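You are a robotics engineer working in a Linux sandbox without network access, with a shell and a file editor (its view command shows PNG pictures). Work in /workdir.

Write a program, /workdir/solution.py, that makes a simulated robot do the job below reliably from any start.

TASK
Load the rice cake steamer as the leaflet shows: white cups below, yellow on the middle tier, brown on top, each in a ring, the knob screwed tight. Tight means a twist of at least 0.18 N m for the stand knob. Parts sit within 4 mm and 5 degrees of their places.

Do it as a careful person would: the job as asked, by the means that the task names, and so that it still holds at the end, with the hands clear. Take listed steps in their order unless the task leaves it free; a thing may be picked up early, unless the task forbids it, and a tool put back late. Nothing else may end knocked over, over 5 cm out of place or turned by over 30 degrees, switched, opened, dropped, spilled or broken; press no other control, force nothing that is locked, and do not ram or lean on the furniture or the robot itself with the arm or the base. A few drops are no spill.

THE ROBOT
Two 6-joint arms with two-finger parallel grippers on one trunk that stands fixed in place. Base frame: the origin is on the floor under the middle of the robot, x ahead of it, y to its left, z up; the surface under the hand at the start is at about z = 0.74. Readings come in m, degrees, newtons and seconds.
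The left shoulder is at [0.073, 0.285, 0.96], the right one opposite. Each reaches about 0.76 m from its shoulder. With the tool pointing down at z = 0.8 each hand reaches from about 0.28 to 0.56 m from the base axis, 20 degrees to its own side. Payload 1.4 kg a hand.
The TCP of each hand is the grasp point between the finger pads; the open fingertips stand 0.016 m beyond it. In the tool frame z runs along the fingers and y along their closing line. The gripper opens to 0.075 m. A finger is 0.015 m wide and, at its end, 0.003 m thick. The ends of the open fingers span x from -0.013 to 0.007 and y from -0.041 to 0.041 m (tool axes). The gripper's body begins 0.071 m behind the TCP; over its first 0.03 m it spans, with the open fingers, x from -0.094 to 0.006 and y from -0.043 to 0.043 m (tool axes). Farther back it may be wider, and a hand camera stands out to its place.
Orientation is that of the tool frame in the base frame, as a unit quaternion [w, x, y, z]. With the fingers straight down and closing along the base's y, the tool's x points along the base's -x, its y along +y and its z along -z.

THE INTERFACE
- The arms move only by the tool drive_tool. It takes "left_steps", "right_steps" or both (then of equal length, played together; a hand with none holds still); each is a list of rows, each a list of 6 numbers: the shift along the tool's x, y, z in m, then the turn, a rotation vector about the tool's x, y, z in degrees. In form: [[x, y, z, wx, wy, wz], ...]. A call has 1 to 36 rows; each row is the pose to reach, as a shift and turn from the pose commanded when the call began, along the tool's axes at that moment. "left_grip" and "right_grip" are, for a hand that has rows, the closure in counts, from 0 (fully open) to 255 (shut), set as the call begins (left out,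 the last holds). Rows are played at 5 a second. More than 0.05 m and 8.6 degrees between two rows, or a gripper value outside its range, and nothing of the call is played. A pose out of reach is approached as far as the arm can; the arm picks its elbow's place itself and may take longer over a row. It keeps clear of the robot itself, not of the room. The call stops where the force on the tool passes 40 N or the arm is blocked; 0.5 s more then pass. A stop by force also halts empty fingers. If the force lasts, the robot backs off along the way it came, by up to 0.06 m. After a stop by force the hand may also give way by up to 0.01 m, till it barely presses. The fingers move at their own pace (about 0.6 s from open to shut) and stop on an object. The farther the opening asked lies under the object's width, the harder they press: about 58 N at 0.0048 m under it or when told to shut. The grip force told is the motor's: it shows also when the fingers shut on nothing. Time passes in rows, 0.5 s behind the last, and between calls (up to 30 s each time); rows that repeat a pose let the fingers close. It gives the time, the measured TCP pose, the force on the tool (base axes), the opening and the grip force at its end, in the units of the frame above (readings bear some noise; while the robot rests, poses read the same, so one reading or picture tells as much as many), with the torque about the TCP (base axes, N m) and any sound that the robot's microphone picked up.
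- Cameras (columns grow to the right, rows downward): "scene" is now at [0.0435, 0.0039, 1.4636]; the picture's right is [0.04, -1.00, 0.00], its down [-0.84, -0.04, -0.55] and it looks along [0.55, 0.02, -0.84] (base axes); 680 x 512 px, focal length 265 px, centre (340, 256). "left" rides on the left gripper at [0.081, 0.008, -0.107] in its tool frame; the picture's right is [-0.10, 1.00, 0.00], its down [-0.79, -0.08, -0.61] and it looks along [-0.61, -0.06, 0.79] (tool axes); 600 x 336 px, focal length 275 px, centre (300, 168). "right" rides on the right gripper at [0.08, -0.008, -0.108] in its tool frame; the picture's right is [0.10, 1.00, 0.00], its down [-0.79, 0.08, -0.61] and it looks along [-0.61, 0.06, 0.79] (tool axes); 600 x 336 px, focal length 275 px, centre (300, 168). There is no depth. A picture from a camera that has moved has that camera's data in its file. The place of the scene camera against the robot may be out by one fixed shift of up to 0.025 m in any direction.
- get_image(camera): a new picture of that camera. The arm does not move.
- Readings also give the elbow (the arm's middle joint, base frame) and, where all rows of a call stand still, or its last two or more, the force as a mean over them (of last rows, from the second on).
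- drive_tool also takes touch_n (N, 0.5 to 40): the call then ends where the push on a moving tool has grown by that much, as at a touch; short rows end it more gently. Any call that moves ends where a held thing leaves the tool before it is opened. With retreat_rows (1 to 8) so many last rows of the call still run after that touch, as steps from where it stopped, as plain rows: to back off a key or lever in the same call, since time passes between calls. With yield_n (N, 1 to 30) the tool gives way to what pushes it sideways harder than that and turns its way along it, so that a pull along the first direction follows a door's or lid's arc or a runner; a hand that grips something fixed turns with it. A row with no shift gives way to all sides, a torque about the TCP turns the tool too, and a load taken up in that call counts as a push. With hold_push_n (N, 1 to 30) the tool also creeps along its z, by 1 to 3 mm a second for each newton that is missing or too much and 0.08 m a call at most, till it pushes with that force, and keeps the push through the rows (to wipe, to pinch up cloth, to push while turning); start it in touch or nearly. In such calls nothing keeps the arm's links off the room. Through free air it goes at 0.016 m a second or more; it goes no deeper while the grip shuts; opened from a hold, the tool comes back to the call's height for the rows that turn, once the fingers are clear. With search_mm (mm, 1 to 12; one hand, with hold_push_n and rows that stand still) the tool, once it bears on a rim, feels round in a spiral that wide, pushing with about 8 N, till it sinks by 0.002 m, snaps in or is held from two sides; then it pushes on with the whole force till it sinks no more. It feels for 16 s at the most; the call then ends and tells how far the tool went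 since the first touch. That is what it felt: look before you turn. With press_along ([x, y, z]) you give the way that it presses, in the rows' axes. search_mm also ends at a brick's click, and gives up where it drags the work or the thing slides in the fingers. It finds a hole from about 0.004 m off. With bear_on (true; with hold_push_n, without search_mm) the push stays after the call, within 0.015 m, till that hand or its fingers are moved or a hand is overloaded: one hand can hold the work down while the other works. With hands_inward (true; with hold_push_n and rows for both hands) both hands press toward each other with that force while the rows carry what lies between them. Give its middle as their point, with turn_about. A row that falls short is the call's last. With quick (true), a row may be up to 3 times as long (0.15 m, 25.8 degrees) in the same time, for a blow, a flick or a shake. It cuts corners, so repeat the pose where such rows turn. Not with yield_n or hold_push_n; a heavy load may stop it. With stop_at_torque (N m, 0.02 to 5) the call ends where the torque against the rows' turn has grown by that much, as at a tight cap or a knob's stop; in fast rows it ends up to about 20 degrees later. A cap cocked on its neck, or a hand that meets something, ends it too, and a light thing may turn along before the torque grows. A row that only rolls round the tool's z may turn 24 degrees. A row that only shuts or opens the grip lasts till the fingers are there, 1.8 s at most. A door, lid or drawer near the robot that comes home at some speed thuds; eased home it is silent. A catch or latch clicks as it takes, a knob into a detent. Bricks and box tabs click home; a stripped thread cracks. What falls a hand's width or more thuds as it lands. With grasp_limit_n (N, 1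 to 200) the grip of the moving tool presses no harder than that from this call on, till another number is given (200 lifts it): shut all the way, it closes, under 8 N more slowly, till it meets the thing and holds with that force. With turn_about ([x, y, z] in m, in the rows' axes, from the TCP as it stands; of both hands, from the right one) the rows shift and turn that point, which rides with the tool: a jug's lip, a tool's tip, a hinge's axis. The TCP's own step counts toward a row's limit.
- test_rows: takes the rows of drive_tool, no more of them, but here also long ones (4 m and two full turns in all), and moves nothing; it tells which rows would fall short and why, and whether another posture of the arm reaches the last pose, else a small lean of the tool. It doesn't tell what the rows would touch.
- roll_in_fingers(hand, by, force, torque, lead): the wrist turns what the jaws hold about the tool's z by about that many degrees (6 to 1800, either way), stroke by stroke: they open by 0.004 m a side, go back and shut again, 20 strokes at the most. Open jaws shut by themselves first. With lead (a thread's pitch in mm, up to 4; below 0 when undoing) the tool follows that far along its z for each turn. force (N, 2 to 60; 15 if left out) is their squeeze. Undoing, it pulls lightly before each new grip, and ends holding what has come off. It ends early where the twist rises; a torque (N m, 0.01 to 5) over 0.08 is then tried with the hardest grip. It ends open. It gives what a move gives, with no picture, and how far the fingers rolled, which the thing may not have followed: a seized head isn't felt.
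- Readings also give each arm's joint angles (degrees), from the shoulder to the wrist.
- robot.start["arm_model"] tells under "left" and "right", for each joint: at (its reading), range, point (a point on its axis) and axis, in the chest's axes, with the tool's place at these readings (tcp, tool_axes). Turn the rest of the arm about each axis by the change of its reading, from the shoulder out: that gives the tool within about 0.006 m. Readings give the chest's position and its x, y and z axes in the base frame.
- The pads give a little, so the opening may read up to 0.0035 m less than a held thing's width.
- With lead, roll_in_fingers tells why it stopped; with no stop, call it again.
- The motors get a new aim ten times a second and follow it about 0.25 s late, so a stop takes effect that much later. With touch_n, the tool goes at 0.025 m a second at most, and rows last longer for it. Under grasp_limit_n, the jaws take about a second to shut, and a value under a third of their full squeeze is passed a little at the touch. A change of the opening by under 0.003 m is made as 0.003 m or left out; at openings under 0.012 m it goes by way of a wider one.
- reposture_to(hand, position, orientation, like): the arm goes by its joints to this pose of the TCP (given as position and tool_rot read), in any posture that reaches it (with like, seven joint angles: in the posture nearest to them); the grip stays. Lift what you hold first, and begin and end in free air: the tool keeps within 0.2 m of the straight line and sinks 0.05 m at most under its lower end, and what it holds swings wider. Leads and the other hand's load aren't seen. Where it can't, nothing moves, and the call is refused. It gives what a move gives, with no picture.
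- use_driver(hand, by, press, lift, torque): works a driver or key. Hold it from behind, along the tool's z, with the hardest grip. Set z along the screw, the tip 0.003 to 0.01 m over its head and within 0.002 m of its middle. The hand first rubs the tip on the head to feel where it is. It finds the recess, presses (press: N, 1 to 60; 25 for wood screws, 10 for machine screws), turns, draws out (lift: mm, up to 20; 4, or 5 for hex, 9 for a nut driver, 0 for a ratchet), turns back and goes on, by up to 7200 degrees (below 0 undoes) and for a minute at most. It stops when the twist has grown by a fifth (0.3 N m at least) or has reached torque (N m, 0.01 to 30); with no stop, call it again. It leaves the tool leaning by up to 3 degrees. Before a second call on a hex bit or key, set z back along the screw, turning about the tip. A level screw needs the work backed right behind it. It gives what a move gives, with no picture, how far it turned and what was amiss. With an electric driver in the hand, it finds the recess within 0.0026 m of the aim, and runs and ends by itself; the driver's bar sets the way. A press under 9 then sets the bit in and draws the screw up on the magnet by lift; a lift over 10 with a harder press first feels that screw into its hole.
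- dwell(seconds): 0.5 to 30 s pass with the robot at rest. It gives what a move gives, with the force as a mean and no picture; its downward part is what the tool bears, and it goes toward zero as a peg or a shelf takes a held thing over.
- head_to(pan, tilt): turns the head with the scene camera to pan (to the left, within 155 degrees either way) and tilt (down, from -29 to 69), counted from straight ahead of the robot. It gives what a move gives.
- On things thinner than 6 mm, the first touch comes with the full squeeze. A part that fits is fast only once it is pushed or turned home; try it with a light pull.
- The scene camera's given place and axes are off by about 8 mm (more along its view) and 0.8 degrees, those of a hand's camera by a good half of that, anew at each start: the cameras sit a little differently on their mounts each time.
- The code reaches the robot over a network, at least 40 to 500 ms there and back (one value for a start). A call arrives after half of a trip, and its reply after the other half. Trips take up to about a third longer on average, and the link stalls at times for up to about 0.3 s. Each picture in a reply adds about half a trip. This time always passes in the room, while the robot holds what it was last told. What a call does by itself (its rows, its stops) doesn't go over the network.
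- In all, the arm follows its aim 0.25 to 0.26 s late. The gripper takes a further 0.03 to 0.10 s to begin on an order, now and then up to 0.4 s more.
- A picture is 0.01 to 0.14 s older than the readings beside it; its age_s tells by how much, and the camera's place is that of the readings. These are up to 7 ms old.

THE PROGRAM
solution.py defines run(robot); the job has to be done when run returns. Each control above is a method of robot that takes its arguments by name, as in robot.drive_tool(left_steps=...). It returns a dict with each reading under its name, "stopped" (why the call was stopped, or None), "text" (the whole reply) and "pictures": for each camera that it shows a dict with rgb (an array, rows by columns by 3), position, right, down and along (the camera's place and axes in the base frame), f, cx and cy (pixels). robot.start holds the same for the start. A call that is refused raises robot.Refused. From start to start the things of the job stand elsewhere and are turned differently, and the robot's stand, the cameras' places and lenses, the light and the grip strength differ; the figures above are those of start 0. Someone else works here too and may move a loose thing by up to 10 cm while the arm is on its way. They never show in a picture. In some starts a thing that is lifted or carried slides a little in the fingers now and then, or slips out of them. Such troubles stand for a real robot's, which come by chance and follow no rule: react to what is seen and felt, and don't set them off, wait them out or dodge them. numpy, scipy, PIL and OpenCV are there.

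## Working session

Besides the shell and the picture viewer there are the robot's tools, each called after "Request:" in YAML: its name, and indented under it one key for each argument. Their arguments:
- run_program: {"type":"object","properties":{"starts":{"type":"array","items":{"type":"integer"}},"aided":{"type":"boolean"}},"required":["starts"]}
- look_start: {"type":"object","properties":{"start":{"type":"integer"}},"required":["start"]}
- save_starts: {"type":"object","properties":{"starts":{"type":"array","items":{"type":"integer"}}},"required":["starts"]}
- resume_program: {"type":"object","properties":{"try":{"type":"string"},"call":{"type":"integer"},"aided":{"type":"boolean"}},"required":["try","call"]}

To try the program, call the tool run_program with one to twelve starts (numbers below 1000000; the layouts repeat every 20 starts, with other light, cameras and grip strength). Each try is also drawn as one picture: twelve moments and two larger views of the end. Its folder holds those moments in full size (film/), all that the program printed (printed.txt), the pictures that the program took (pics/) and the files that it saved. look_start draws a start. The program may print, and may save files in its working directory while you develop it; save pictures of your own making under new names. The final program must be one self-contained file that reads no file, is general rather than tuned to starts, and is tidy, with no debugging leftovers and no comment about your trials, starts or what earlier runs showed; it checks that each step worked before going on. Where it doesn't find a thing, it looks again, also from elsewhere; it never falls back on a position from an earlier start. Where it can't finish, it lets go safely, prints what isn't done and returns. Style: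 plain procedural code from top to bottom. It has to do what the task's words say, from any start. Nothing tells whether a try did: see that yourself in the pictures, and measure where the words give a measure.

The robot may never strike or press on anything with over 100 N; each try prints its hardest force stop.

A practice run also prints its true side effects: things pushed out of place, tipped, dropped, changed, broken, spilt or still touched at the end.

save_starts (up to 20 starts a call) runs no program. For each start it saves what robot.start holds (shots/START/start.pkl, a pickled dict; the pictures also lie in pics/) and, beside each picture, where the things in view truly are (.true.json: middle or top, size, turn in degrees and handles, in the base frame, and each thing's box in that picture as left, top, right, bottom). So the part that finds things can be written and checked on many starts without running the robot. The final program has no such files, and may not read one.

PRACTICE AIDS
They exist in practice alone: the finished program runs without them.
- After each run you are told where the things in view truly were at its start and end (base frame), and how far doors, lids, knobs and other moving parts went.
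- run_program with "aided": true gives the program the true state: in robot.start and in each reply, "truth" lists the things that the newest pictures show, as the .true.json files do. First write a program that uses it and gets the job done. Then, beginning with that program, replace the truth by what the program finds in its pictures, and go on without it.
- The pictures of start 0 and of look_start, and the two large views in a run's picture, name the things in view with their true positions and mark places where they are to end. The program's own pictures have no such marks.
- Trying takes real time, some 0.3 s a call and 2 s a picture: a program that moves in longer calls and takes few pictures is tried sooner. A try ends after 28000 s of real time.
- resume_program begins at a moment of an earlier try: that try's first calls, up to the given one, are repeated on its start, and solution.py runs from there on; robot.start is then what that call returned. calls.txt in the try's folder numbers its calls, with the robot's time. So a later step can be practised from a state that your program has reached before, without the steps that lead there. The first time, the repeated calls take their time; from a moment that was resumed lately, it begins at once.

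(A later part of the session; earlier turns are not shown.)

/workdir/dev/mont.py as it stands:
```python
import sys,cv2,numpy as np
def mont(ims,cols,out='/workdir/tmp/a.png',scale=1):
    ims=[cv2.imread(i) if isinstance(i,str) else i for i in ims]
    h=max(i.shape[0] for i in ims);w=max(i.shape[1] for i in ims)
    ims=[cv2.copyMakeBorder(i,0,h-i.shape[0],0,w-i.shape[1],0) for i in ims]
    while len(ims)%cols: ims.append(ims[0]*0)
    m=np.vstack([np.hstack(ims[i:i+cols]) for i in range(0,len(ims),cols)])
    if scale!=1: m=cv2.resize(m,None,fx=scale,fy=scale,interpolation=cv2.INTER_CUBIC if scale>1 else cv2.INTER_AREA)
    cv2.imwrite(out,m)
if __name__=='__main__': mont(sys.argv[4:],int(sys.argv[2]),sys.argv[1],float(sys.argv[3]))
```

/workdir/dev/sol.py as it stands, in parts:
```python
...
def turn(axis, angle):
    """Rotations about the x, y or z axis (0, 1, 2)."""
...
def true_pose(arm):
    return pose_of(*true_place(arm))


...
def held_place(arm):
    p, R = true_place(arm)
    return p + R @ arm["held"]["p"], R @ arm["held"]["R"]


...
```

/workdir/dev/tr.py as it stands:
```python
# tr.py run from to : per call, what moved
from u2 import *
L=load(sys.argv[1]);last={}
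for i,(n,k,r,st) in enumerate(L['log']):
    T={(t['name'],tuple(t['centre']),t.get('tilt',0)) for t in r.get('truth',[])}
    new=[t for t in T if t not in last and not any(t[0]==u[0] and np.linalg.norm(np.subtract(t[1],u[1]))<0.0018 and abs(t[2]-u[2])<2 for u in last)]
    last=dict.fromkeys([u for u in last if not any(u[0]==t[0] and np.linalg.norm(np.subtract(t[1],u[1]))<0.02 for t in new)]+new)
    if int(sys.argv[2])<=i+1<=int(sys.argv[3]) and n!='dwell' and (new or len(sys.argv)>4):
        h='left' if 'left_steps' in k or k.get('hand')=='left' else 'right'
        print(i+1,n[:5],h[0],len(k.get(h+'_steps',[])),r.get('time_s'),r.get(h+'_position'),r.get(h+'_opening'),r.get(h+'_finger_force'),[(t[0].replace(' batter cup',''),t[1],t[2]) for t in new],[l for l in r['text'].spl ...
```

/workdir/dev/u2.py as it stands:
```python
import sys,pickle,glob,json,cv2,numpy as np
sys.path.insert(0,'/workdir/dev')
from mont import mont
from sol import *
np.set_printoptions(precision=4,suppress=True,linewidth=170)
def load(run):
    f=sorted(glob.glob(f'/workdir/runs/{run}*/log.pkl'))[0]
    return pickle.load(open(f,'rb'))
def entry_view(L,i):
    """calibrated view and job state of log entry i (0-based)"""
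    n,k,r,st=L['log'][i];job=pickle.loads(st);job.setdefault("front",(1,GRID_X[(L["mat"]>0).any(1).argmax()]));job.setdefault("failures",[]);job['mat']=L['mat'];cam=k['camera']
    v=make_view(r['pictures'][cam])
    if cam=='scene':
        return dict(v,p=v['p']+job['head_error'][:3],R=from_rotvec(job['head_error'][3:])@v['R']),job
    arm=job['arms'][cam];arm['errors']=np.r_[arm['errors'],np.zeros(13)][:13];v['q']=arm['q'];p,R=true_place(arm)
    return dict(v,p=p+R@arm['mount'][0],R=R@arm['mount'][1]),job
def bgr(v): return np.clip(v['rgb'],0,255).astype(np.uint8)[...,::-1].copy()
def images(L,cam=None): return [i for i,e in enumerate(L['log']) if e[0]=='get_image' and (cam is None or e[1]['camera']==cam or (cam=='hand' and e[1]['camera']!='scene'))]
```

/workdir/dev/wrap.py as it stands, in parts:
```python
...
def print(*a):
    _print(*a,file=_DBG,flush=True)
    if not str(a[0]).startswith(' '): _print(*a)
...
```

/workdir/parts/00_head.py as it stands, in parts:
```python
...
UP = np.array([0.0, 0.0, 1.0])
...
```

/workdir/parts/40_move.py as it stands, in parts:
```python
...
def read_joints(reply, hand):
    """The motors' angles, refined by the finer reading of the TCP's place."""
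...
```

```bash
cd /workdir; awk -F'[][]' '$2>=828 && $2<=925' runs/035_start115/debug.txt | cut -c1-200 | head -70; awk -F'[][]' '$2>=1124 && $2<=1190' runs/035_start115/debug.txt | cut -c1-200 | head -50; cd dev; python3 tr.py 035_start115 828 1190 | cut -c1-250 | head -70
```

```text
  [828] see_top True [ 0.1 -0.3  0.6] -0.1
  [828] check_ring True 0.59 [-2.5  1.  -0. ] lean 0.9 (0.1s)
  [828] check_ring True 0.70 [-0.9  1.8  0.2] lean 0.9 (0.0s)
  [828] check_ring True 0.69 [-0.4 -0.2 -0.9] lean 1.9 (0.0s)
  [828] check_ring True 0.46 [-1.9  0.6  0.3] lean 1.6 (0.0s)
  [828] fill_rings True (23.9s)
  [828] plan_move left knob [0.378 0.184 0.775] take [-35.  30.] leave [-25.  30.] ring post (0.1s)
  [831] see_again  True 0.55 [ 3.5 -2.3 -2.6] lean 1.2
  [832] straight True off [-8.1  5.   4.3] room 32.9 (0.0s)
  [834] see_again  True 0.40 [0.7 0.9 0.5] lean 1.4
  [836] trim True n=2 from [-7.2  3. ] z 0.0 to [0.4 0.5]
  [842] see_again held True 0.45 [ 0.4 -0.5 -0. ] lean 1.2
  [842] see_top True [-0.3 -0.7  0.9] 0.0
  [844] trim True n=1 from [-1.3 -0.3] z 7.7 to [-0.4  0.6]
  [846] sink n=2 off [ 1.  -0.3  5.2]
  [848] see_again held True 0.45 [ 0.6 -0.5 -0.3] lean 0.5
  [852] see_again held True 0.45 [ 0.2 -0.  -0.1] lean 0.9
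  [852] see_top True [ 0.2  0.2 -0.3] 0.2
  [854] trim True n=1 from [0.8 1.4] z 8.7 to [ 0.  -0.2]
  [856] sink n=2 off [ 0.7 -0.3  4.9]
  [859] see_again held True 0.45 [ 0.3 -0.2 -0.1] lean 0.2
  [863] see_again held True 0.45 [0. 0. 0.] lean 0.5
  [863] see_top True [-0.2  0.5 -0.2] -0.1
  [864] trim True n=0 from [-0.3 -0.7] z 8.0 to [-0.3 -0.7]
  [866] sink n=2 off [ 1.2 -1.3  4.7]
  [868] see_again held True 0.45 [ 0.1 -0.1 -0.1] lean 0.5
  [871] see_again held True 0.46 [ 0.1  0.  -0.1] lean 0.2
  [871] see_top True [-0.  -0.1 -0.1] -0.0
  [872] trim True n=0 from [-0.5  0.1] z 8.1 to [-0.5  0.1]
  [874] sink n=2 off [ 0.8 -0.8  4.4]
  [877] see_again held True 0.44 [ 0.1 -0.1  0. ] lean 0.4
  [881] see_again held True 0.45 [ 0.  -0.1 -0. ] lean 0.6
  [881] see_top True [0.2 0.3 0.3] 0.0
  [882] trim True n=0 from [-0.4 -0.7] z 8.5 to [-0.4 -0.7]
  [884] sink n=2 off [1.2 0.5 4.6]
  [888] see_again held True 0.43 [ 0.2 -0.2 -0.1] lean 0.5
  [891] see_again held True 0.46 [-0.3  0.2  0.1] lean 0.2
  [891] see_top True [-0.3 -0.8 -0. ] -0.0
  [893] trim True n=1 from [0.1 1. ] z 8.8 to [-0.3 -0.3]
  [895] sink n=2 off [ 0.7 -0.6  4.5]
  [898] see_again held True 0.44 [-0.  0.  0.] lean 0.5
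  [902] see_again held True 0.42 [-0.2  0.2  0.1] lean 0.2
  [902] see_top True [ 0.5  0.5 -0.2] 0.1
  [906] trim True n=3 from [-0.8  0.3] z 8.2 to [-0.3 -0.7]
  [908] sink n=2 off [ 0.6 -1.4  4.6]
  [911] see_again held True 0.45 [ 0.1 -0.  -0. ] lean 0.3
  [914] see_again held True 0.43 [-0.  -0.1  0. ] lean 0.4
  [914] see_top True [-0.3 -0.1 -0.1] -0.2
  [918] trim True n=3 from [-2.6 -0.8] z 7.0 to [ 0.2 -0.5]
  [920] sink n=2 off [1.2 0.7 4.5]
  [922] see_again held True 0.43 [ 0.3 -0.1 -0.2] lean 0.3
  [923] feel_for_post False (2.3s)
  [1124] feel_for_post False (2.2s)
  [1127] see_top True [0.8 2.2 0.8] 0.1
  [1127] find_stand True (0.1s)
  [1130] sink n=1 off [-2.3 -0.2 -3.5]
  [1132] set_down [0.408 0.216 0.75 ] [-36.  30.   0.] lean 1
  [1132] plan_move left knob [0.401 0.217 0.775] take [24. 15.] leave [-25.  15.] ring post (0.1s)
  [1135] see_again  True 0.51 [-3.9  5.5 -0.7] lean 3.0
  [1138] see_again  True 0.50 [ 0.1  0.9 -0.9] lean 2.4
  [1141] trim True n=3 from [-3.7  0.8] z 0.0 to [1.3 0.4]
  [1148] see_again held True 0.53 [-0.1 -0.1  0.1] lean 2.6
  [1148] see_top True [-1.2 -2.7 -1.6] -0.4
  [1151] trim True n=2 from [-1.1 -1.4] z 5.5 to [-0.   0.2]
  [1152] sink n=1 off [ 1.7 -0.5 -2. ]
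  [1154] see_again held True 0.52 [ 0.3 -0.2 -0. ] lean 2.7
  [1154] feel_for_post True (0.4s)
  [1154] plan_stroke (array([42.0285, 15.    ,  0.    ]), array([-92.9715,  15.    ,   0.    ])) (0.0s)
839 drive l 8 1447.3 [0.3849, 0.1838, 0.818] 0.0288 36.8 [('stand knob', (0.381, 0.183, 0.811), 0)] []
840 drive l 17 1451.5 [0.4881, 0.0949, 0.9541] 0.0288 36.7 [('stand knob', (0.485, 0.097, 0.946), 0)] []
843 drive l 6 1454.7 [0.4866, 0.0971, 0.9398] 0.0288 36.6 [('stand knob', (0.483, 0.097, 0.931), 2)] []
845 drive l 7 1458.3 [0.4865, 0.0968, 0.9286] 0.0288 36.8 [('stand knob', (0.483, 0.097, 0.921), 1)] []
849 drive l 6 1463.4 [0.486, 0.096, 0.9514] 0.0288 36.6 [('stand knob', (0.483, 0.097, 0.943), 1)] []
853 drive l 6 1467.7 [0.4868, 0.097, 0.9413] 0.0288 36.1 [('stand knob', (0.484, 0.099, 0.932), 1)] []
855 drive l 7 1471.4 [0.4861, 0.0971, 0.9288] 0.0288 36.8 [('stand knob', (0.483, 0.098, 0.921), 0)] []
860 drive l 6 1477.6 [0.4874, 0.0968, 0.9487] 0.0288 36.1 [('stand knob', (0.484, 0.099, 0.94), 0)] []
864 drive l 5 1481.7 [0.4894, 0.0982, 0.9408] 0.0288 37.0 [('stand knob', (0.485, 0.098, 0.932), 1)] []
865 drive l 7 1483.8 [0.4886, 0.0964, 0.9288] 0.0288 37.4 [('stand knob', (0.485, 0.098, 0.921), 1)] []
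869 drive l 6 1488.9 [0.4895, 0.0998, 0.9517] 0.0288 37.0 [('stand knob', (0.485, 0.099, 0.943), 1)] []
872 drive l 6 1492.1 [0.4876, 0.1016, 0.9409] 0.0288 36.1 [('stand knob', (0.484, 0.101, 0.932), 1)] []
873 drive l 7 1494.1 [0.4864, 0.1002, 0.9285] 0.0288 36.5 [('stand knob', (0.483, 0.101, 0.921), 0)] []
878 drive l 6 1500.4 [0.4873, 0.1015, 0.9531] 0.0288 36.6 [('stand knob', (0.483, 0.101, 0.944), 1)] []
882 drive l 6 1504.8 [0.4841, 0.0993, 0.9412] 0.0288 37.2 [('stand knob', (0.481, 0.101, 0.933), 1)] []
883 drive l 7 1506.8 [0.4839, 0.1005, 0.9286] 0.0288 37.1 [('stand knob', (0.48, 0.101, 0.921), 1)] []
889 drive l 6 1514.2 [0.4834, 0.1005, 0.9519] 0.0288 36.5 [('stand knob', (0.48, 0.102, 0.943), 1)] []
892 drive l 6 1517.4 [0.4828, 0.0972, 0.9416] 0.0288 36.9 [('stand knob', (0.48, 0.099, 0.933), 1)] []
894 drive l 7 1521.0 [0.482, 0.0972, 0.9284] 0.0288 36.8 [('stand knob', (0.479, 0.098, 0.921), 1)] []
899 drive l 6 1527.2 [0.4832, 0.0995, 0.9515] 0.0288 36.8 [('stand knob', (0.479, 0.099, 0.943), 1)] []
903 drive l 6 1531.5 [0.4839, 0.0945, 0.9405] 0.0288 36.8 [('stand knob', (0.481, 0.097, 0.932), 1)] []
906 drive l 5 1536.3 [0.4851, 0.0949, 0.9405] 0.0288 36.8 [('stand knob', (0.482, 0.095, 0.932), 2)] []
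907 drive l 7 1538.3 [0.4843, 0.0944, 0.9285] 0.0288 36.9 [('stand knob', (0.481, 0.096, 0.921), 1)] []
912 drive l 6 1544.6 [0.4869, 0.0963, 0.9538] 0.0288 35.8 [('stand knob', (0.482, 0.095, 0.945), 1)] []
915 drive l 6 1547.8 [0.4857, 0.0961, 0.9396] 0.0288 36.7 [('stand knob', (0.482, 0.096, 0.931), 1)] []
916 drive l 5 1549.3 [0.4899, 0.0941, 0.9395] 0.0288 37.1 [('stand knob', (0.487, 0.095, 0.931), 2)] []
918 drive l 5 1552.6 [0.4869, 0.0949, 0.9376] 0.0288 36.8 [('stand knob', (0.484, 0.097, 0.929), 2)] []
919 drive l 7 1554.6 [0.4867, 0.0954, 0.9288] 0.0288 36.4 [('stand knob', (0.483, 0.097, 0.921), 1)] []
923 drive l 6 1559.7 [0.4866, 0.0964, 0.9485] 0.0288 37.4 [('stand knob', (0.483, 0.096, 0.94), 1)] []
924 drive l 5 1561.3 [0.4866, 0.0968, 0.9611] 0.0288 36.7 [('stand knob', (0.482, 0.096, 0.952), 1)] []
925 drive l 11 1564.2 [0.3233, 0.1813, 0.9779] 0.0288 36.6 [('stand knob', (0.319, 0.18, 0.971), 1)] []
928 drive l 11 1568.3 [0.4886, 0.0996, 0.9529] 0.0288 36.4 [('stand knob', (0.485, 0.102, 0.945), 0)] []
931 drive l 6 1571.5 [0.4863, 0.0991, 0.9404] 0.0288 37.2 [('stand knob', (0.483, 0.101, 0.932), 1)] []
932 drive l 5 1573.1 [0.4858, 0.0983, 0.9394] 0.0288 36.7 [('stand knob', (0.482, 0.098, 0.932), 1)] []
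934 drive l 7 1576.8 [0.4854, 0.0982, 0.9284] 0.0288 37.1 [('stand knob', (0.482, 0.099, 0.922), 1)] []
940 drive l 6 1584.2 [0.4858, 0.0997, 0.9526] 0.0288 36.3 [('stand knob', (0.483, 0.101, 0.944), 0)] []
943 drive l 6 1587.5 [0.4841, 0.0973, 0.9395] 0.0288 36.4 [('stand knob', (0.481, 0.099, 0.931), 1)] []
944 drive l 5 1589.1 [0.4872, 0.0987, 0.9399] 0.0288 36.9 [('stand knob', (0.483, 0.099, 0.932), 2)] []
945 drive l 5 1590.7 [0.4848, 0.0992, 0.9391] 0.0288 36.9 [('stand knob', (0.481, 0.1, 0.931), 1)] []
947 drive l 5 1593.9 [0.4878, 0.0975, 0.9405] 0.0288 36.9 [('stand knob', (0.484, 0.098, 0.932), 2)] []
949 drive l 7 1597.5 [0.4854, 0.0984, 0.9285] 0.0288 36.8 [('stand knob', (0.482, 0.099, 0.921), 1)] []
954 drive l 6 1603.8 [0.4861, 0.0995, 0.9494] 0.0288 36.8 [('stand knob', (0.482, 0.1, 0.941), 0)] []
958 drive l 5 1607.9 [0.4886, 0.0979, 0.9401] 0.0288 37.2 [('stand knob', (0.485, 0.099, 0.931), 1)] []
959 drive l 7 1609.9 [0.4883, 0.0986, 0.9287] 0.0288 36.2 [('stand knob', (0.484, 0.099, 0.921), 0)] []
964 drive l 6 1616.1 [0.4901, 0.0976, 0.9476] 0.0288 36.8 [('stand knob', (0.486, 0.098, 0.939), 1)] []
968 drive l 5 1620.2 [0.4889, 0.1005, 0.9398] 0.0288 36.6 [('stand knob', (0.485, 0.1, 0.931), 1)] []
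969 drive l 5 1621.8 [0.4878, 0.102, 0.9388] 0.0288 36.1 [('stand knob', (0.484, 0.102, 0.93), 0)] []
970 drive l 5 1623.4 [0.4872, 0.1005, 0.9388] 0.0288 36.6 [('stand knob', (0.483, 0.1, 0.93), 1)] []
972 drive l 7 1627.0 [0.4885, 0.1, 0.9285] 0.0288 36.5 [('stand knob', (0.484, 0.1, 0.921), 1)] []
977 drive l 6 1633.6 [0.4893, 0.1021, 0.9517] 0.0288 36.2 [('stand knob', (0.485, 0.101, 0.943), 0)] []
982 drive l 6 1639.0 [0.4849, 0.0996, 0.94] 0.0288 36.6 [('stand knob', (0.482, 0.101, 0.931), 1)] []
984 drive l 7 1642.7 [0.4849, 0.1002, 0.9285] 0.0288 36.8 [('stand knob', (0.481, 0.1, 0.921), 0)] []
988 drive l 6 1647.9 [0.4863, 0.0992, 0.9514] 0.0288 37.1 [('stand knob', (0.483, 0.101, 0.942), 1)] []
991 drive l 6 1651.1 [0.4844, 0.0976, 0.9407] 0.0288 37.4 [('stand knob', (0.482, 0.1, 0.932), 1)] []
992 drive l 5 1652.7 [0.4842, 0.098, 0.9402] 0.0288 36.4 [('stand knob', (0.48, 0.098, 0.932), 2)] []
993 drive l 7 1654.7 [0.484, 0.0974, 0.9287] 0.0288 36.2 [('stand knob', (0.48, 0.098, 0.921), 1)] []
998 drive l 6 1660.9 [0.4852, 0.0978, 0.953] 0.0288 36.7 [('stand knob', (0.482, 0.1, 0.944), 1)] []
1001 drive l 6 1664.1 [0.4859, 0.0961, 0.9441] 0.0288 36.1 [('stand knob', (0.483, 0.098, 0.936), 1)] []
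1002 drive l 5 1665.7 [0.4857, 0.0957, 0.9443] 0.0288 37.1 [('stand knob', (0.482, 0.096, 0.936), 2)] []
1003 drive l 7 1667.7 [0.485, 0.0961, 0.9287] 0.0288 36.9 [('stand knob', (0.481, 0.096, 0.922), 1)] []
1008 drive l 6 1674.0 [0.4852, 0.097, 0.9531] 0.0288 36.7 [('stand knob', (0.482, 0.098, 0.944), 0)] []
1012 drive l 6 1678.3 [0.4871, 0.0935, 0.942] 0.0288 36.5 [('stand knob', (0.484, 0.096, 0.934), 1)] []
1013 drive l 5 1679.9 [0.4885, 0.0971, 0.9417] 0.0288 36.5 [('stand knob', (0.485, 0.098, 0.934), 1)] []
1016 drive l 7 1685.3 [0.488, 0.0971, 0.929] 0.0288 36.7 [('stand knob', (0.485, 0.099, 0.922), 0)] []
1020 drive l 6 1690.5 [0.4883, 0.0951, 0.952] 0.0288 36.6 [('stand knob', (0.484, 0.096, 0.943), 1)] []
1021 drive l 11 1693.3 [0.3228, 0.1816, 0.9756] 0.0288 36.3 [('stand knob', (0.319, 0.18, 0.969), 1)] []
1024 drive l 11 1697.4 [0.4863, 0.0992, 0.9522] 0.0288 36.6 [('stand knob', (0.483, 0.101, 0.944), 0)] []
1028 drive l 6 1701.7 [0.4851, 0.0961, 0.9387] 0.0288 36.7 [('stand knob', (0.482, 0.098, 0.93), 1)] []
1029 drive l 5 1703.3 [0.4878, 0.0965, 0.9387] 0.0288 36.9 [('stand knob', (0.484, 0.098, 0.931), 1)] []
1030 drive l 5 1704.9 [0.4855, 0.098, 0.9366] 0.0288 37.2 [('stand knob', (0.482, 0.1, 0.928), 1)] []
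```

```bash
cd /workdir/dev; cat > t63.py <<'E'
from u2 import *
L=load('035_start115')
ims=[]
for c in (590,587,842,848):
    v,job=entry_view(L,c-1)
    im=bgr(v)
    im=cv2.resize(im,None,fx=1.5,fy=1.5,interpolation=cv2.INTER_CUBIC)
    ims.append(im)
    print(c,[ (t['name'],t['centre'],t.get('tilt')) for t in L['log'][c-1][2].get('truth',[]) if t['centre'][2]>0.86], job['top']['p'], true_pose(job['arms']['left']))
cv2.imwrite('../tmp/a.png',np.vstack([np.hstack(ims[:2]),np.hstack(ims[2:])]))
E
python3 t63.py
```

```text
590 [('steamer tier', [0.488, 0.095, 0.873], 0), ('brown batter cup', [0.516, 0.139, 0.869], 0), ('brown batter cup', [0.46, 0.053, 0.869], 0), ('brown batter cup', [0.443, 0.125, 0.869], 0), ('brown batter cup', [0.53, 0.067, 0.869], 0)] [0.4889 0.0976 0.8546] [  0.4626   0.1021   0.9506 -25.1269  19.5863   0.2772]
587 [('steamer tier', [0.488, 0.095, 0.873], 0), ('brown batter cup', [0.516, 0.139, 0.869], 0), ('brown batter cup', [0.46, 0.053, 0.869], 0), ('brown batter cup', [0.443, 0.125, 0.869], 0), ('brown batter cup', [0.53, 0.067, 0.869], 0)] [0.4884 0.0973 0.8545] [  0.4405   0.1293   0.9221 -31.6843   4.63     0.0049]
842 [('steamer tier', [0.488, 0.095, 0.873], 0), ('brown batter cup', [0.516, 0.138, 0.869], 0), ('brown batter cup', [0.459, 0.053, 0.869], 0), ('brown batter cup', [0.443, 0.125, 0.869], 0), ('brown batter cup', [0.53, 0.067, 0.869], 0), ('stand knob', [0.485, 0.097, 0.946], 0)] [0.4886 0.0971 0.855 ] [  0.4847   0.0982   0.9545 -25.5428  30.1632   0.3232]
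848 [('steamer tier', [0.488, 0.095, 0.873], 0), ('brown batter cup', [0.516, 0.138, 0.869], 0), ('brown batter cup', [0.459, 0.053, 0.869], 0), ('brown batter cup', [0.443, 0.125, 0.869], 0), ('brown batter cup', [0.53, 0.067, 0.869], 0), ('stand knob', [0.483, 0.097, 0.921], 1)] [0.4883 0.0964 0.8558] [  0.4835   0.0997   0.9298 -24.6754  30.3353  -1.124 ]
```

View /workdir/tmp/a.png

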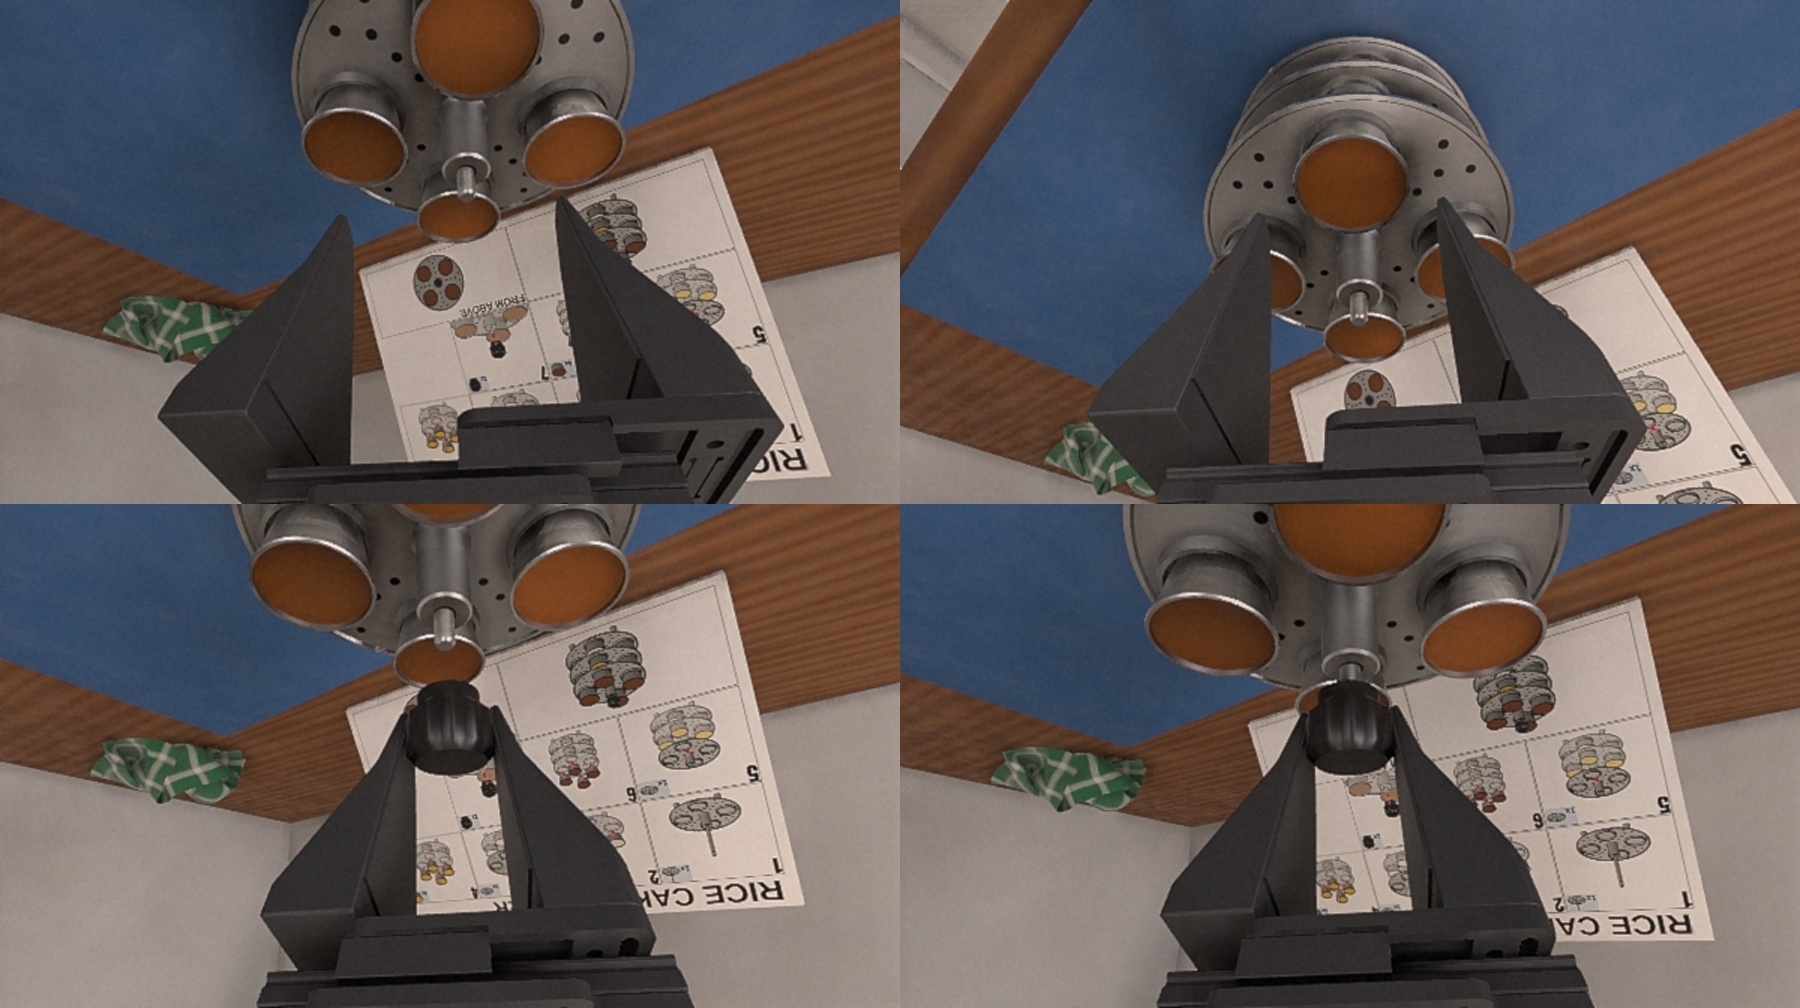

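```bash
cd /workdir/dev; cat > t64.py <<'E'
# knob estimate on the post vs truth
from u2 import *
import re,os
for d in sorted(glob.glob('/workdir/runs/03[2-5]_start*')):
    if not os.path.exists(d+'/log.pkl'): continue
    txt=open(d+'/debug.txt').read()
    m=re.search(r'STEP fit_knob t=\d+ call (\d+)',txt)
    if not m: continue
    c0=int(m.group(1));L=pickle.load(open(d+'/log.pkl','rb'))
    out=[];n=0
    tr={}
    for i,(nm,k,r,st) in enumerate(L['log']):
        for t in r.get('truth',[]):
            if t['name']=='stand knob': tr['k']=np.array(t['centre'])
            if t['name']=='steamer tier' and t['centre'][2]>0.86: tr['t']=np.array(t['centre'])
        if i<c0 or nm!='get_image' or k['camera']=='scene': continue
        v,job=entry_view(L,i);arm=job['arms'][k['camera']]
        if arm['held'] is None or arm['held']['kind']!='knob' or 'press' in arm['held']: continue
        p,R=held_place(arm)
        if p[2]<0.9: continue
        n+=1
        if n==2:
            pose=true_pose(arm);h=turn(2,-pose[3])
            e=(p-0.0125*UP-tr['k']);et=job['top']['p']+UP*0.018-tr['t']
            out.append('tilt %3.0f knob err %s top err %s rel %s'%(pose[4],(h@e*1000).round(1),(h@et*1000).round(1),(h@(e-et)*1000).round(1)))
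    print(d[-11:],'looks',n,*out)
E
python3 t64.py
```

```text
034_start68 looks 2 tilt  12 knob err [-1.8  0.7 -1.1] top err [-1.3  0.8 -0.9] rel [-0.5 -0.1 -0.3]
034_start69 looks 2 tilt -12 knob err [-0.1 -0.1 -3.4] top err [-0.3 -0.9 -0.7] rel [ 0.2  0.8 -2.7]
034_start70 looks 2 tilt  16 knob err [ 0.9  1.5 -2.2] top err [-1.8  1.9  0.7] rel [ 2.7 -0.4 -2.9]
034_start71 looks 2 tilt  14 knob err [-0.1 -0.4 -1.4] top err [-0.7  0.4 -0.8] rel [ 0.5 -0.8 -0.6]
034_start72 looks 2 tilt  12 knob err [ 0.8  0.7 -0.1] top err [0.7 0.1 0.3] rel [ 0.   0.5 -0.5]
034_start73 looks 4 tilt   8 knob err [ 1.2 -0.3 -2.1] top err [ 0.   0.3 -0.2] rel [ 1.2 -0.6 -1.9]
034_start74 looks 2 tilt  10 knob err [ 1.8  2.4 -2. ] top err [-0.9  0.9  0.5] rel [ 2.7  1.5 -2.5]
034_start76 looks 2 tilt  22 knob err [ 0.7  0.9 -1.4] top err [ 0.1  0.9 -0.2] rel [ 0.6  0.  -1.3]
034_start77 looks 8 tilt  20 knob err [-2.3  0.6 -2.3] top err [-0.5  0.2 -0.3] rel [-1.8  0.3 -2.1]
034_start78 looks 2 tilt  20 knob err [ 0.1 -1.6 -0.4] top err [ 0.5 -1.   0.5] rel [-0.3 -0.6 -0.8]
034_start79 looks 2 tilt  22 knob err [ 1.8  2.8 -1. ] top err [-0.5  1.5 -0.1] rel [ 2.3  1.3 -0.9]
35_start115 looks 53 tilt  30 knob err [ 5.3  2.3 -1.3] top err [-0.3  1.4  0.8] rel [ 5.6  0.9 -2.2]
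35_start135 looks 2 tilt  25 knob err [ 1.2  0.2 -1.1] top err [-0.4  0.6 -0.3] rel [ 1.6 -0.3 -0.8]
035_start80 looks 2 tilt  31 knob err [-0.7  1.8 -1. ] top err [-0.4  0.7  0.4] rel [-0.3  1.1 -1.4]
035_start83 looks 2 tilt  27 knob err [ 0.6  0.9 -0.5] top err [-0.6  0.9 -0.1] rel [ 1.2  0.  -0.4]
035_start84 looks 2 tilt   8 knob err [ 0.7 -0.3 -2. ] top err [-0.4 -1.1 -0.2] rel [ 1.1  0.8 -1.7]
035_start85 looks 10 tilt  14 knob err [-1.5  2.7 -0.8] top err [-0.9  1.6 -0.2] rel [-0.5  1.1 -0.6]
035_start86 looks 2 tilt  27 knob err [ 2.1  0.9 -0.3] top err [1.1 0.5 0.5] rel [ 1.   0.4 -0.8]
035_start87 looks 2 tilt   8 knob err [-0.7  0.6 -0.7] top err [ 0.3  0.  -0. ] rel [-0.9  0.6 -0.7]
035_start90 looks 2 tilt  -8 knob err [-3.4 -0.6 -1. ] top err [-3.6 -0.3  0.5] rel [ 0.2 -0.3 -1.6]
035_start95 looks 2 tilt  27 knob err [ 0.3  2.  -0.8] top err [-0.7  0.9  0.3] rel [ 1.   1.1 -1.1]
```

```bash
cd /workdir; for s in 95 90 86; do echo == $s; grep -n 'tighten\|screw_down\|knob_is_home\|plan_stroke\|stop_at\|STEP fit' runs/035_start$s/debug.txt | cut -c1-170 | tail -14; done; cat dev/t55.py; ls runs/035_start95
```

```text
== 95
321:  [839] tighten 0.06 (0.1s)
323:  [864] tighten 0.05 (0.1s)
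325:  [889] tighten 0.05 (0.1s)
327:  [914] tighten 0.07 (0.1s)
329:  [939] tighten 0.04 (0.1s)
331:  [964] tighten 0.07 (0.1s)
333:  [996] tighten 0.07 (0.1s)
335:  [1021] tighten 0.07 (0.1s)
337:  [1046] tighten 0.05 (0.1s)
339:  [1071] tighten 0.06 (0.1s)
341:  [1103] tighten 0.09 (0.1s)
343:  [1128] tighten 0.34 (0.1s)
345:  [1131] screw_down 0.34 (2.9s)
347:  [1134] knob_is_home True (0.1s)
== 90
299: STEP fit_knob t=1052 call 561
321:  [623] plan_stroke (array([37.6572, 10.    ,  0.    ]), array([-97.3428,  10.    ,   0.    ])) (0.0s)
323:  [762] tighten 0.45 (0.1s)
324:  [765] screw_down 0.45 (0.9s)
328:  [774] knob_is_home False (0.5s)
== 86
296:  [787] tighten 0.08 (0.1s)
298:  [812] tighten 0.09 (0.1s)
300:  [837] tighten 0.08 (0.1s)
302:  [862] tighten 0.08 (0.1s)
304:  [887] tighten 0.09 (0.1s)
306:  [912] tighten 0.1 (0.1s)
308:  [937] tighten 0.12 (0.1s)
310:  [962] tighten 0.09 (0.1s)
312:  [987] tighten 0.07 (0.1s)
314:  [1012] tighten 0.09 (0.1s)
316:  [1044] tighten 0.05 (0.1s)
318:  [1066] tighten 0.46 (0.1s)
319:  [1069] screw_down 0.46 (2.7s)
323:  [1078] knob_is_home True (0.4s)
from u2 import *
for run in sys.argv[1:]:
    L=load(run);log=L['log']
    i0=[i for i,e in enumerate(log) if 'stop_at_torque' in e[1]]
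    if not i0: continue
    hand='left' if 'left_steps' in log[i0[0]][1] else 'right'
    out=[]
    for i in i0:
        a=pose_of(*read_place(log[i-1][2],hand));b=pose_of(*read_place(log[i][2],hand))
        out.append('%.0f%s'%(wrap(a[3]-b[3]),'*(%.2f>%.2f)'%(log[i-1][2][hand+'_torque'][2],log[i][2][hand+'_torque'][2]) if log[i][2]['stopped'] else ''))
    print(run,hand,pose_of(*read_place(log[i0[0]-1][2],hand)).round(2),len(i0),' '.join(out), 't=%.0f'%(log[-1][2]['time_s']-log[i0[0]][2]['time_s']))
calls.txt
debug.txt
film
film.png
log.pkl
pics
printed.txt
solution.py
state_189.pkl
state_218.pkl
state_381.pkl
state_40.pkl
state_412.pkl
state_580.pkl
```

```bash
cd /workdir; awk -F'[][]' '$2>=345 && $2<=420' runs/035_start83/debug.txt | cut -c1-170 | head -60; echo; awk -F'[][]' '$2>=570 && $2<=612' runs/035_start90/debug.txt | cut -c1-170 | head -40
```

```text
  [345] see_again  True 0.71 [-0.1  1.1 -0.5] lean 1.4
  [355] trim False n=10 from [ 6.1 -0.2] z 0.0 to [10.6  2. ]
  [357] straight True off [ 3.1 -1.4 -6.8] room 34.8 (0.0s)
  [358] straight True off [6.2 0.9 1.6] room 40.0 (0.0s)
  [360] see_again  True 0.74 [-0.3 -0.4  0.5] lean 1.1
  [370] trim False n=10 from [6.5 1.3] z 0.0 to [6.9 0.3]
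  [372] straight True off [ 2.3 -0.3 -6.4] room 34.8 (0.0s)
  [375] see_again  True 0.73 [0.1 0.1 0.1] lean 1.0
  [385] trim False n=10 from [4.2 0.2] z 0.0 to [6.5 0.7]
  [387] take FAILED (2.1s)
  [387] plan_move right yellow [ 0.482 -0.247  0.778] take [-23.   5.] leave [-39.   5.] ring None (2.4s)
  [390] see_again  True 0.72 [ 0.   0.  -0.1] lean 0.7
  [393] see_again  True 0.71 [-0.1  0.7  0. ] lean 0.7
  [403] trim False n=10 from [ 4.1 -0.4] z 0.0 to [5.9 0.7]
  [408] see_again  True 0.71 [-0.  -0.5 -0.3] lean 1.2
  [418] trim False n=10 from [ 3.  -0.2] z 0.0 to [5.5 0.2]

  [577] trim False n=10 from [-0.2  4. ] z 0.0 to [3.1 6.7]
  [581] see_again  True 0.52 [ 0.8 -0.7 -0.5] lean 2.8
  [587] trim False n=6 from [-0.5  4. ] z 0.0 to [ 11.5 -19.6]
  [588] straight True off [ 5.7 -1.   2.8] room 36.4 (0.0s)
  [590] straight True off [-0.7  6.1  0.4] room 33.9 (0.0s)
  [592] see_again  True 0.49 [ 1.1 -0.4 -0.8] lean 2.6
  [600] trim False n=8 from [-1.5  6.4] z 0.0 to [18.9 -9.7]
  [602] take FAILED (0.9s)
  [602] plan_move left knob [0.307 0.125 0.772] take [-80. -15.] leave [-143.  -15.] ring post (0.1s)
  [605] see_again  True 0.43 [-3.8 -1.8  2. ] lean 3.3
  [609] see_again  True 0.44 [ 0.5 -0.6  0.8] lean 6.9
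  [609] trim True n=0 from [1.6 1.2] z 0.0 to [1.6 1.2]
```

```bash
cd /workdir/dev; cat > t65.py <<'E'
from u2 import *
run,a,b=sys.argv[1],int(sys.argv[2]),int(sys.argv[3])
L=load(run)
for i in range(a-1,b):
    n,k,r,st=L['log'][i]
    if n!='drive_tool': continue
    h='left' if 'left_steps' in k else 'right'
    rows=np.array(k[h+'_steps'])
    print(i+1,h[0],len(rows),'q',read_joints(r,h).round(2),'last',rows[-1][:3].round(4),rows[-1][3:].round(2),'F',r[h+'_wrist_force'],'op',r[h+'_opening'],[(t['name'][:6],t['centre'],t.get('tilt')) for t in r.get('truth',[]) if np.linalg.norm(np.array(t['centre'][:2])-r[h+'_position'][:2])<0.06][:2])
E
python3 t65.py 035_start83 343 372 | cut -c1-260; echo; python3 t65.py 035_start90 563 602 | cut -c1-260
```

```text
343 r 7 q [ 6.49 50.2  78.6  46.5   2.1   1.5 ] last [ 0.0025 -0.0008  0.0296] [ 0.01 -0.02  1.01] F [-0.8, 0.5, 0.9] op 0.0678 [('yellow', [0.482, -0.246, 0.764], 0)]
346 r 5 q [ 6.31 50.18 77.21 48.42  2.2   1.5 ] last [-0.0031 -0.0002 -0.0121] [-0.63  0.48  0.  ] F [-2.6, -1.1, 0.4] op 0.0678 [('yellow', [0.482, -0.246, 0.764], 0)]
347 r 5 q [ 6.24 50.28 76.43 49.74  3.12  1.5 ] last [-0.0018  0.0031 -0.0058] [-1.32  0.26  0.18] F [-2.4, -0.5, -0.2] op 0.0678 [('yellow', [0.482, -0.246, 0.764], 0)]
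348 r 5 q [ 6.3  50.26 75.56 51.09  3.    1.5 ] last [ 0.0005 -0.0014 -0.0026] [0.42 0.48 0.06] F [-0.7, 0.5, -0.8] op 0.0678 [('yellow', [0.482, -0.246, 0.764], 0)]
349 r 5 q [ 6.26 50.31 74.12 52.51  2.69  1.5 ] last [-0.0004 -0.0026 -0.0039] [ 1.22  0.29 -0.09] F [-3.0, -0.1, 0.8] op 0.0678 [('yellow', [0.482, -0.246, 0.764], 0)]
350 r 5 q [ 6.2  50.31 73.01 54.01  2.6   1.5 ] last [-0.0012  0.0022 -0.0058] [-0.97  0.33  0.11] F [-2.0, -0.5, 0.7] op 0.0678 [('yellow', [0.482, -0.246, 0.764], 0)]
351 r 5 q [ 6.27 50.31 72.03 55.93  3.19  1.5 ] last [ 0.0002  0.0019 -0.0049] [-0.69  0.45  0.07] F [-3.2, -0.5, -0.5] op 0.0678 [('yellow', [0.482, -0.246, 0.764], 0)]
352 r 5 q [ 6.35 50.33 70.71 56.99  2.32  1.5 ] last [-0.0007 -0.004  -0.0042] [ 1.75  0.2  -0.12] F [-0.6, 0.3, 0.0] op 0.0678 [('yellow', [0.482, -0.246, 0.764], 0)]
353 r 5 q [ 6.24 50.39 70.   58.61  2.48  1.51] last [-0.0003  0.0025 -0.0056] [-0.68  0.38 -0.03] F [-2.4, -0.7, 0.7] op 0.0678 [('yellow', [0.482, -0.246, 0.764], 0)]
354 r 5 q [ 6.2  50.41 68.61 59.81  3.    1.5 ] last [ 0.0001  0.0015 -0.0027] [-0.97  0.24  0.19] F [-2.6, 0.1, -0.3] op 0.0678 [('yellow', [0.482, -0.246, 0.764], 0)]
355 r 5 q [ 6.23 50.48 66.63 61.25  3.01  1.5 ] last [-0.0007 -0.0006 -0.006 ] [ 0.41  0.25 -0.02] F [-1.7, -0.1, 0.0] op 0.0678 [('yellow', [0.482, -0.246, 0.764], 0)]
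356 r 6 q [ 6.16 50.41 61.31 66.91  2.98  1.5 ] last [-0.0119  0.0003 -0.041 ] [ 0.07 -2.69 -0.13] F [-1.5, 0.4, -1.0] op 0.0678 [('yellow', [0.482, -0.246, 0.764], 0)]
357 r 8 q [ 6.5  48.5  76.58 51.09  2.    1.3 ] last [0.0145 0.0011 0.0525] [ 1.41 -2.44  0.06] F [2.6, -0.4, -1.3] op 0.0678 [('yellow', [0.482, -0.246, 0.764], 0)]
358 r 6 q [ 6.64 50.21 78.92 45.91  2.22  0.9 ] last [0.0094 0.0024 0.0415] [-1.1   1.75  0.06] F [-0.3, -0.1, 0.4] op 0.0678 [('yellow', [0.482, -0.246, 0.764], 0)]
361 r 5 q [ 6.39 50.26 78.21 47.14  2.2   0.9 ] last [-0.0057 -0.0046 -0.0108] [ 0.52 -0.25  0.1 ] F [-2.5, -1.0, 0.2] op 0.0678 [('yellow', [0.482, -0.246, 0.764], 0)]
362 r 5 q [ 6.39 50.26 77.3  48.03  2.2   0.9 ] last [ 0.0009 -0.001  -0.0027] [-0.08  0.56  0.24] F [-0.8, 0.2, 0.5] op 0.0678 [('yellow', [0.482, -0.246, 0.764], 0)]
363 r 5 q [ 6.41 50.32 75.7  50.49  2.2   0.9 ] last [ 0.001   0.0008 -0.0041] [-0.    0.69 -0.07] F [-3.1, -0.3, -1.2] op 0.0678 [('yellow', [0.482, -0.246, 0.764], 0)]
364 r 5 q [ 6.39 50.38 73.89 52.3   2.2   0.9 ] last [-0.002   0.0002 -0.0062] [-0.02  0.25  0.02] F [-1.7, 0.7, 0.2] op 0.0678 [('yellow', [0.482, -0.246, 0.764], 0)]
365 r 5 q [ 6.31 50.36 72.51 54.14  2.21  0.9 ] last [-0.001  -0.     -0.0073] [0.   0.53 0.05] F [-2.1, -0.1, 0.4] op 0.0678 [('yellow', [0.482, -0.246, 0.764], 0)]
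366 r 5 q [ 6.39 50.42 70.88 56.67  2.1   0.9 ] last [ 0.0007 -0.0004 -0.0064] [-0.02  0.68  0.12] F [-2.7, -0.3, -0.2] op 0.0678 [('yellow', [0.482, -0.246, 0.764], 0)]
367 r 5 q [ 6.31 50.44 69.6  58.54  2.21  0.9 ] last [-0.001   0.0011 -0.0065] [ 0.12  0.37 -0.16] F [-3.3, -0.3, 0.3] op 0.0678 [('yellow', [0.482, -0.246, 0.764], 0)]
368 r 5 q [ 6.31 50.48 68.1  59.81  2.21  0.9 ] last [-0.0002 -0.0009 -0.0055] [-0.14  0.35  0.22] F [-2.7, 0.3, 0.1] op 0.0678 [('yellow', [0.482, -0.246, 0.764], 0)]
369 r 5 q [ 6.3  50.52 66.73 62.12  2.1   0.9 ] last [ 0.0008  0.001  -0.0065] [ 0.01  0.63 -0.08] F [-2.9, -0.2, 0.2] op 0.0678 [('yellow', [0.482, -0.246, 0.764], 0)]
370 r 5 q [ 6.27 50.52 65.57 63.51  2.19  0.9 ] last [-0.0002 -0.0007 -0.0058] [0.11 0.31 0.08] F [-2.1, 1.0, -0.7] op 0.0678 [('yellow', [0.482, -0.246, 0.764], 0)]
371 r 6 q [ 6.29 50.5  60.44 68.95  2.2   0.9 ] last [-0.008  -0.0002 -0.0385] [ 0.04 -2.18 -0.08] F [-0.1, -0.1, -1.2] op 0.0678 [('yellow', [0.482, -0.246, 0.764], 0)]
372 r 8 q [ 6.31 48.25 76.85 51.12  2.2   1.4 ] last [ 0.0095 -0.0011  0.0572] [-0.02 -3.73 -1.25] F [4.1, 0.8, -1.0] op 0.0678 [('yellow', [0.482, -0.246, 0.764], 0)]

565 l 8 q [-38.76  18.14 136.38   6.21   2.62   0.89] last [0.0152 0.0034 0.0416] [-1.49 -0.18  1.31] F [-0.2, 0.6, 5.1] op 0.0521 [('stand ', [0.304, 0.125, 0.762], 0)]
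568 l 5 q [-38.24  17.98 136.38   6.1    2.28   0.81] last [-0.0146 -0.0016 -0.0039] [ 2.26 -2.49 -1.44] F [-1.9, 0.8, 1.4] op 0.0521 [('stand ', [0.304, 0.125, 0.762], 0)]
569 l 5 q [-38.14  17.96 136.41   6.02   2.08   0.71] last [-0.0015 -0.0011 -0.0002] [ 0.73 -0.35 -0.07] F [-2.6, 1.2, 2.7] op 0.0521 [('stand ', [0.304, 0.125, 0.762], 0)]
570 l 5 q [-37.92  17.96 136.4    6.01   1.69   0.5 ] last [-0.0011 -0.0012  0.0001] [ 0.52 -0.27  0.05] F [-2.6, 1.7, 4.9] op 0.0521 [('stand ', [0.304, 0.125, 0.762], 0)]
571 l 5 q [-37.82  17.94 136.39   6.02   1.49   0.5 ] last [-0.0011 -0.0011  0.0002] [ 0.89 -0.26 -0.07] F [-1.9, 1.6, 5.9] op 0.0521 [('stand ', [0.304, 0.125, 0.762], 0)]
572 l 5 q [-37.84  18.06 136.33   6.     1.33   0.39] last [-0.0012 -0.0012  0.0001] [ 0.4  -0.28 -0.  ] F [-2.2, 1.7, 3.7] op 0.0521 [('stand ', [0.304, 0.125, 0.762], 0)]
573 l 5 q [-37.57  18.02 136.36   5.96   1.02   0.2 ] last [-0.0009 -0.0012  0.0006] [ 0.42 -0.17  0.15] F [-1.2, 1.1, 6.8] op 0.0521 [('stand ', [0.304, 0.125, 0.762], 0)]
574 l 5 q [-36.93  17.99 136.27   6.18  -0.12  -0.2 ] last [-0.001  -0.001  -0.0001] [ 1.02 -0.28 -0.17] F [-2.0, 2.7, 6.3] op 0.0521 [('stand ', [0.304, 0.125, 0.762], 0)]
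575 l 5 q [-36.33  17.88 136.28   6.19  -1.32  -0.5 ] last [-0.0018 -0.0008 -0.0003] [ 1.52 -0.36 -0.26] F [-1.6, 3.2, 5.5] op 0.0521 [('stand ', [0.304, 0.125, 0.762], 0)]
576 l 5 q [-35.52  17.72 136.32   6.24  -2.71  -0.8 ] last [-0.0014 -0.0009 -0.0005] [ 1.18 -0.36 -0.16] F [-1.9, 2.2, 5.1] op 0.0521 [('stand ', [0.304, 0.125, 0.762], 0)]
577 l 6 q [-34.5   17.67 136.34   6.24  -4.4   -1.1 ] last [-0.0016 -0.0005 -0.001 ] [ 1.66 -0.44 -0.52] F [-0.9, 3.6, 6.1] op 0.0521 [('stand ', [0.304, 0.125, 0.762], 0)]
578 l 6 q [-33.88  13.11 133.88  12.78  -4.69  -1.5 ] last [-0.0045  0.0139 -0.0331] [-4.67  2.32 -0.78] F [-0.8, -0.3, -2.4] op 0.0521 [('stand ', [0.304, 0.125, 0.762], 0)]
579 l 7 q [-38.76  18.42 135.9    6.63   2.53   0.59] last [ 0.0297 -0.0049  0.0371] [-6.05  2.75  1.93] F [-0.7, 1.0, 7.2] op 0.0521 [('stand ', [0.304, 0.125, 0.762], 0)]
582 l 6 q [-38.06  18.24 136.02   6.24   1.42   0.29] last [-0.0273 -0.0134 -0.0042] [ 6.34 -5.01  0.34] F [-3.2, 2.9, 9.3] op 0.0521 [('stand ', [0.304, 0.125, 0.762], 0)]
583 l 6 q [-37.19  18.11 136.01   6.31  -0.09  -0.1 ] last [-0.0013 -0.0006 -0.0004] [ 1.2  -0.42 -0.33] F [-2.8, 2.8, 8.1] op 0.0521 [('stand ', [0.304, 0.125, 0.762], 0)]
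584 l 6 q [-36.    17.99 136.04   6.34  -2.    -0.4 ] last [-0.002   0.0004 -0.0007] [ 1.49 -0.48 -0.45] F [-1.4, 3.3, 7.9] op 0.0521 [('stand ', [0.304, 0.125, 0.762], 0)]
585 l 6 q [-34.84  17.92 136.06   6.34  -3.92  -0.79] last [-0.0019  0.0008 -0.001 ] [ 1.76 -0.52 -0.82] F [-2.4, 4.7, 6.8] op 0.0521 [('stand ', [0.304, 0.125, 0.762], 0)]
586 l 7 q [-33.33  17.86 136.1    6.32  -6.42  -1.39] last [-0.0016 -0.     -0.0009] [ 1.79 -0.47 -0.53] F [-1.9, 4.7, 7.2] op 0.0521 [('stand ', [0.304, 0.125, 0.762], 0)]
587 l 7 q [-32.53  17.81 136.12   1.21 -13.32  -1.6 ] last [-0.0016  0.0012 -0.0017] [ 2.32 -0.56 -0.85] F [-0.1, -0.1, -0.8] op 0.0521 [('stand ', [0.304, 0.125, 0.762], 0)]
588 l 6 q [-31.91  13.26 133.54   7.74 -13.81  -2.3 ] last [-0.021  -0.0025 -0.0284] [-0.54 -1.36  0.37] F [0.2, -0.6, -1.9] op 0.0521 [('stand ', [0.304, 0.125, 0.762], 0)]
589 l 7 q [-38.53  13.27 133.8   12.97   2.68   0.5 ] last [ 0.0429  0.0093 -0.0003] [-14.47   9.04   2.2 ] F [1.4, 0.4, 0.7] op 0.0521 [('stand ', [0.304, 0.125, 0.762], 0)]
590 l 6 q [-38.62  18.36 136.07   6.69   2.69   0.8 ] last [ 0.0086 -0.0038  0.0322] [ 0.61 -0.39 -0.02] F [-0.3, 2.8, 9.0] op 0.0517 [('stand ', [0.304, 0.125, 0.762], 0)]
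593 l 6 q [-37.6   18.13 136.12   5.81   0.8    0.4 ] last [-0.0322 -0.0119 -0.0046] [ 6.19 -6.51 -0.06] F [-2.4, 2.5, 8.8] op 0.0521 [('stand ', [0.304, 0.125, 0.762], 0)]
594 l 7 q [-36.38  17.95 136.11   5.92  -1.19  -0.1 ] last [-0.0017  0.0003 -0.0007] [ 1.4  -0.45 -0.46] F [-1.7, 3.3, 6.4] op 0.0521 [('stand ', [0.304, 0.125, 0.762], 0)]
595 l 7 q [-35.07  17.81 136.19   5.79  -3.29  -0.4 ] last [-0.0022  0.0012 -0.0012] [ 1.78 -0.52 -0.65] F [-1.4, 3.5, 6.2] op 0.0521 [('stand ', [0.304, 0.125, 0.762], 0)]
596 l 7 q [-33.71  17.78 136.28   5.6   -5.51  -0.6 ] last [-0.0012  0.0004 -0.0012] [ 1.86 -0.42 -0.82] F [-2.4, 5.1, 6.9] op 0.0521 [('stand ', [0.304, 0.125, 0.762], 0)]
597 l 5 q [-33.03  17.74 136.09   5.71 -12.43  -0.69] last [ 0.0236 -0.0014 -0.0068] [ 2.17  5.48 -2.28] F [-1.6, 0.6, -0.2] op 0.0521 [('stand ', [0.303, 0.122, 0.762], 0)]
598 l 5 q [-32.61  17.8  135.99   5.89  -7.71  -0.8 ] last [ 0.003   0.0182 -0.0024] [-5.9   0.9  -0.37] F [-1.4, 0.0, 0.6] op 0.0521 [('stand ', [0.303, 0.122, 0.762], 0)]
599 l 5 q [-32.32  17.7  136.1    6.7  -13.11  -0.9 ] last [ 0.0005 -0.0172 -0.0014] [ 6.65  0.15 -0.39] F [-1.7, 0.3, 0.1] op 0.0521 [('stand ', [0.303, 0.122, 0.762], 0)]
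600 l 5 q [-31.94  17.68 136.03   1.23  -9.68  -1.11] last [-0.0287  0.0179  0.0022] [-5.5  -6.79  1.29] F [-0.7, 1.2, 0.0] op 0.0521 [('stand ', [0.303, 0.122, 0.762], 0)]
601 l 6 q [-31.73  13.45 133.31   7.63  -9.62  -1.39] last [-0.0192 -0.0021 -0.0289] [ 0.21 -0.79  0.15] F [-0.8, -1.5, -1.4] op 0.0521 [('stand ', [0.303, 0.122, 0.762], 0)]
602 l 8 q [-31.13   6.87 128.57  18.29  -9.71  -2.  ] last [-0.0251 -0.0027 -0.0403] [ 0.02 -0.59  0.25] F [-0.8, -0.4, -1.7] op 0.0521 [('stand ', [0.303, 0.122, 0.762], 0)]
```

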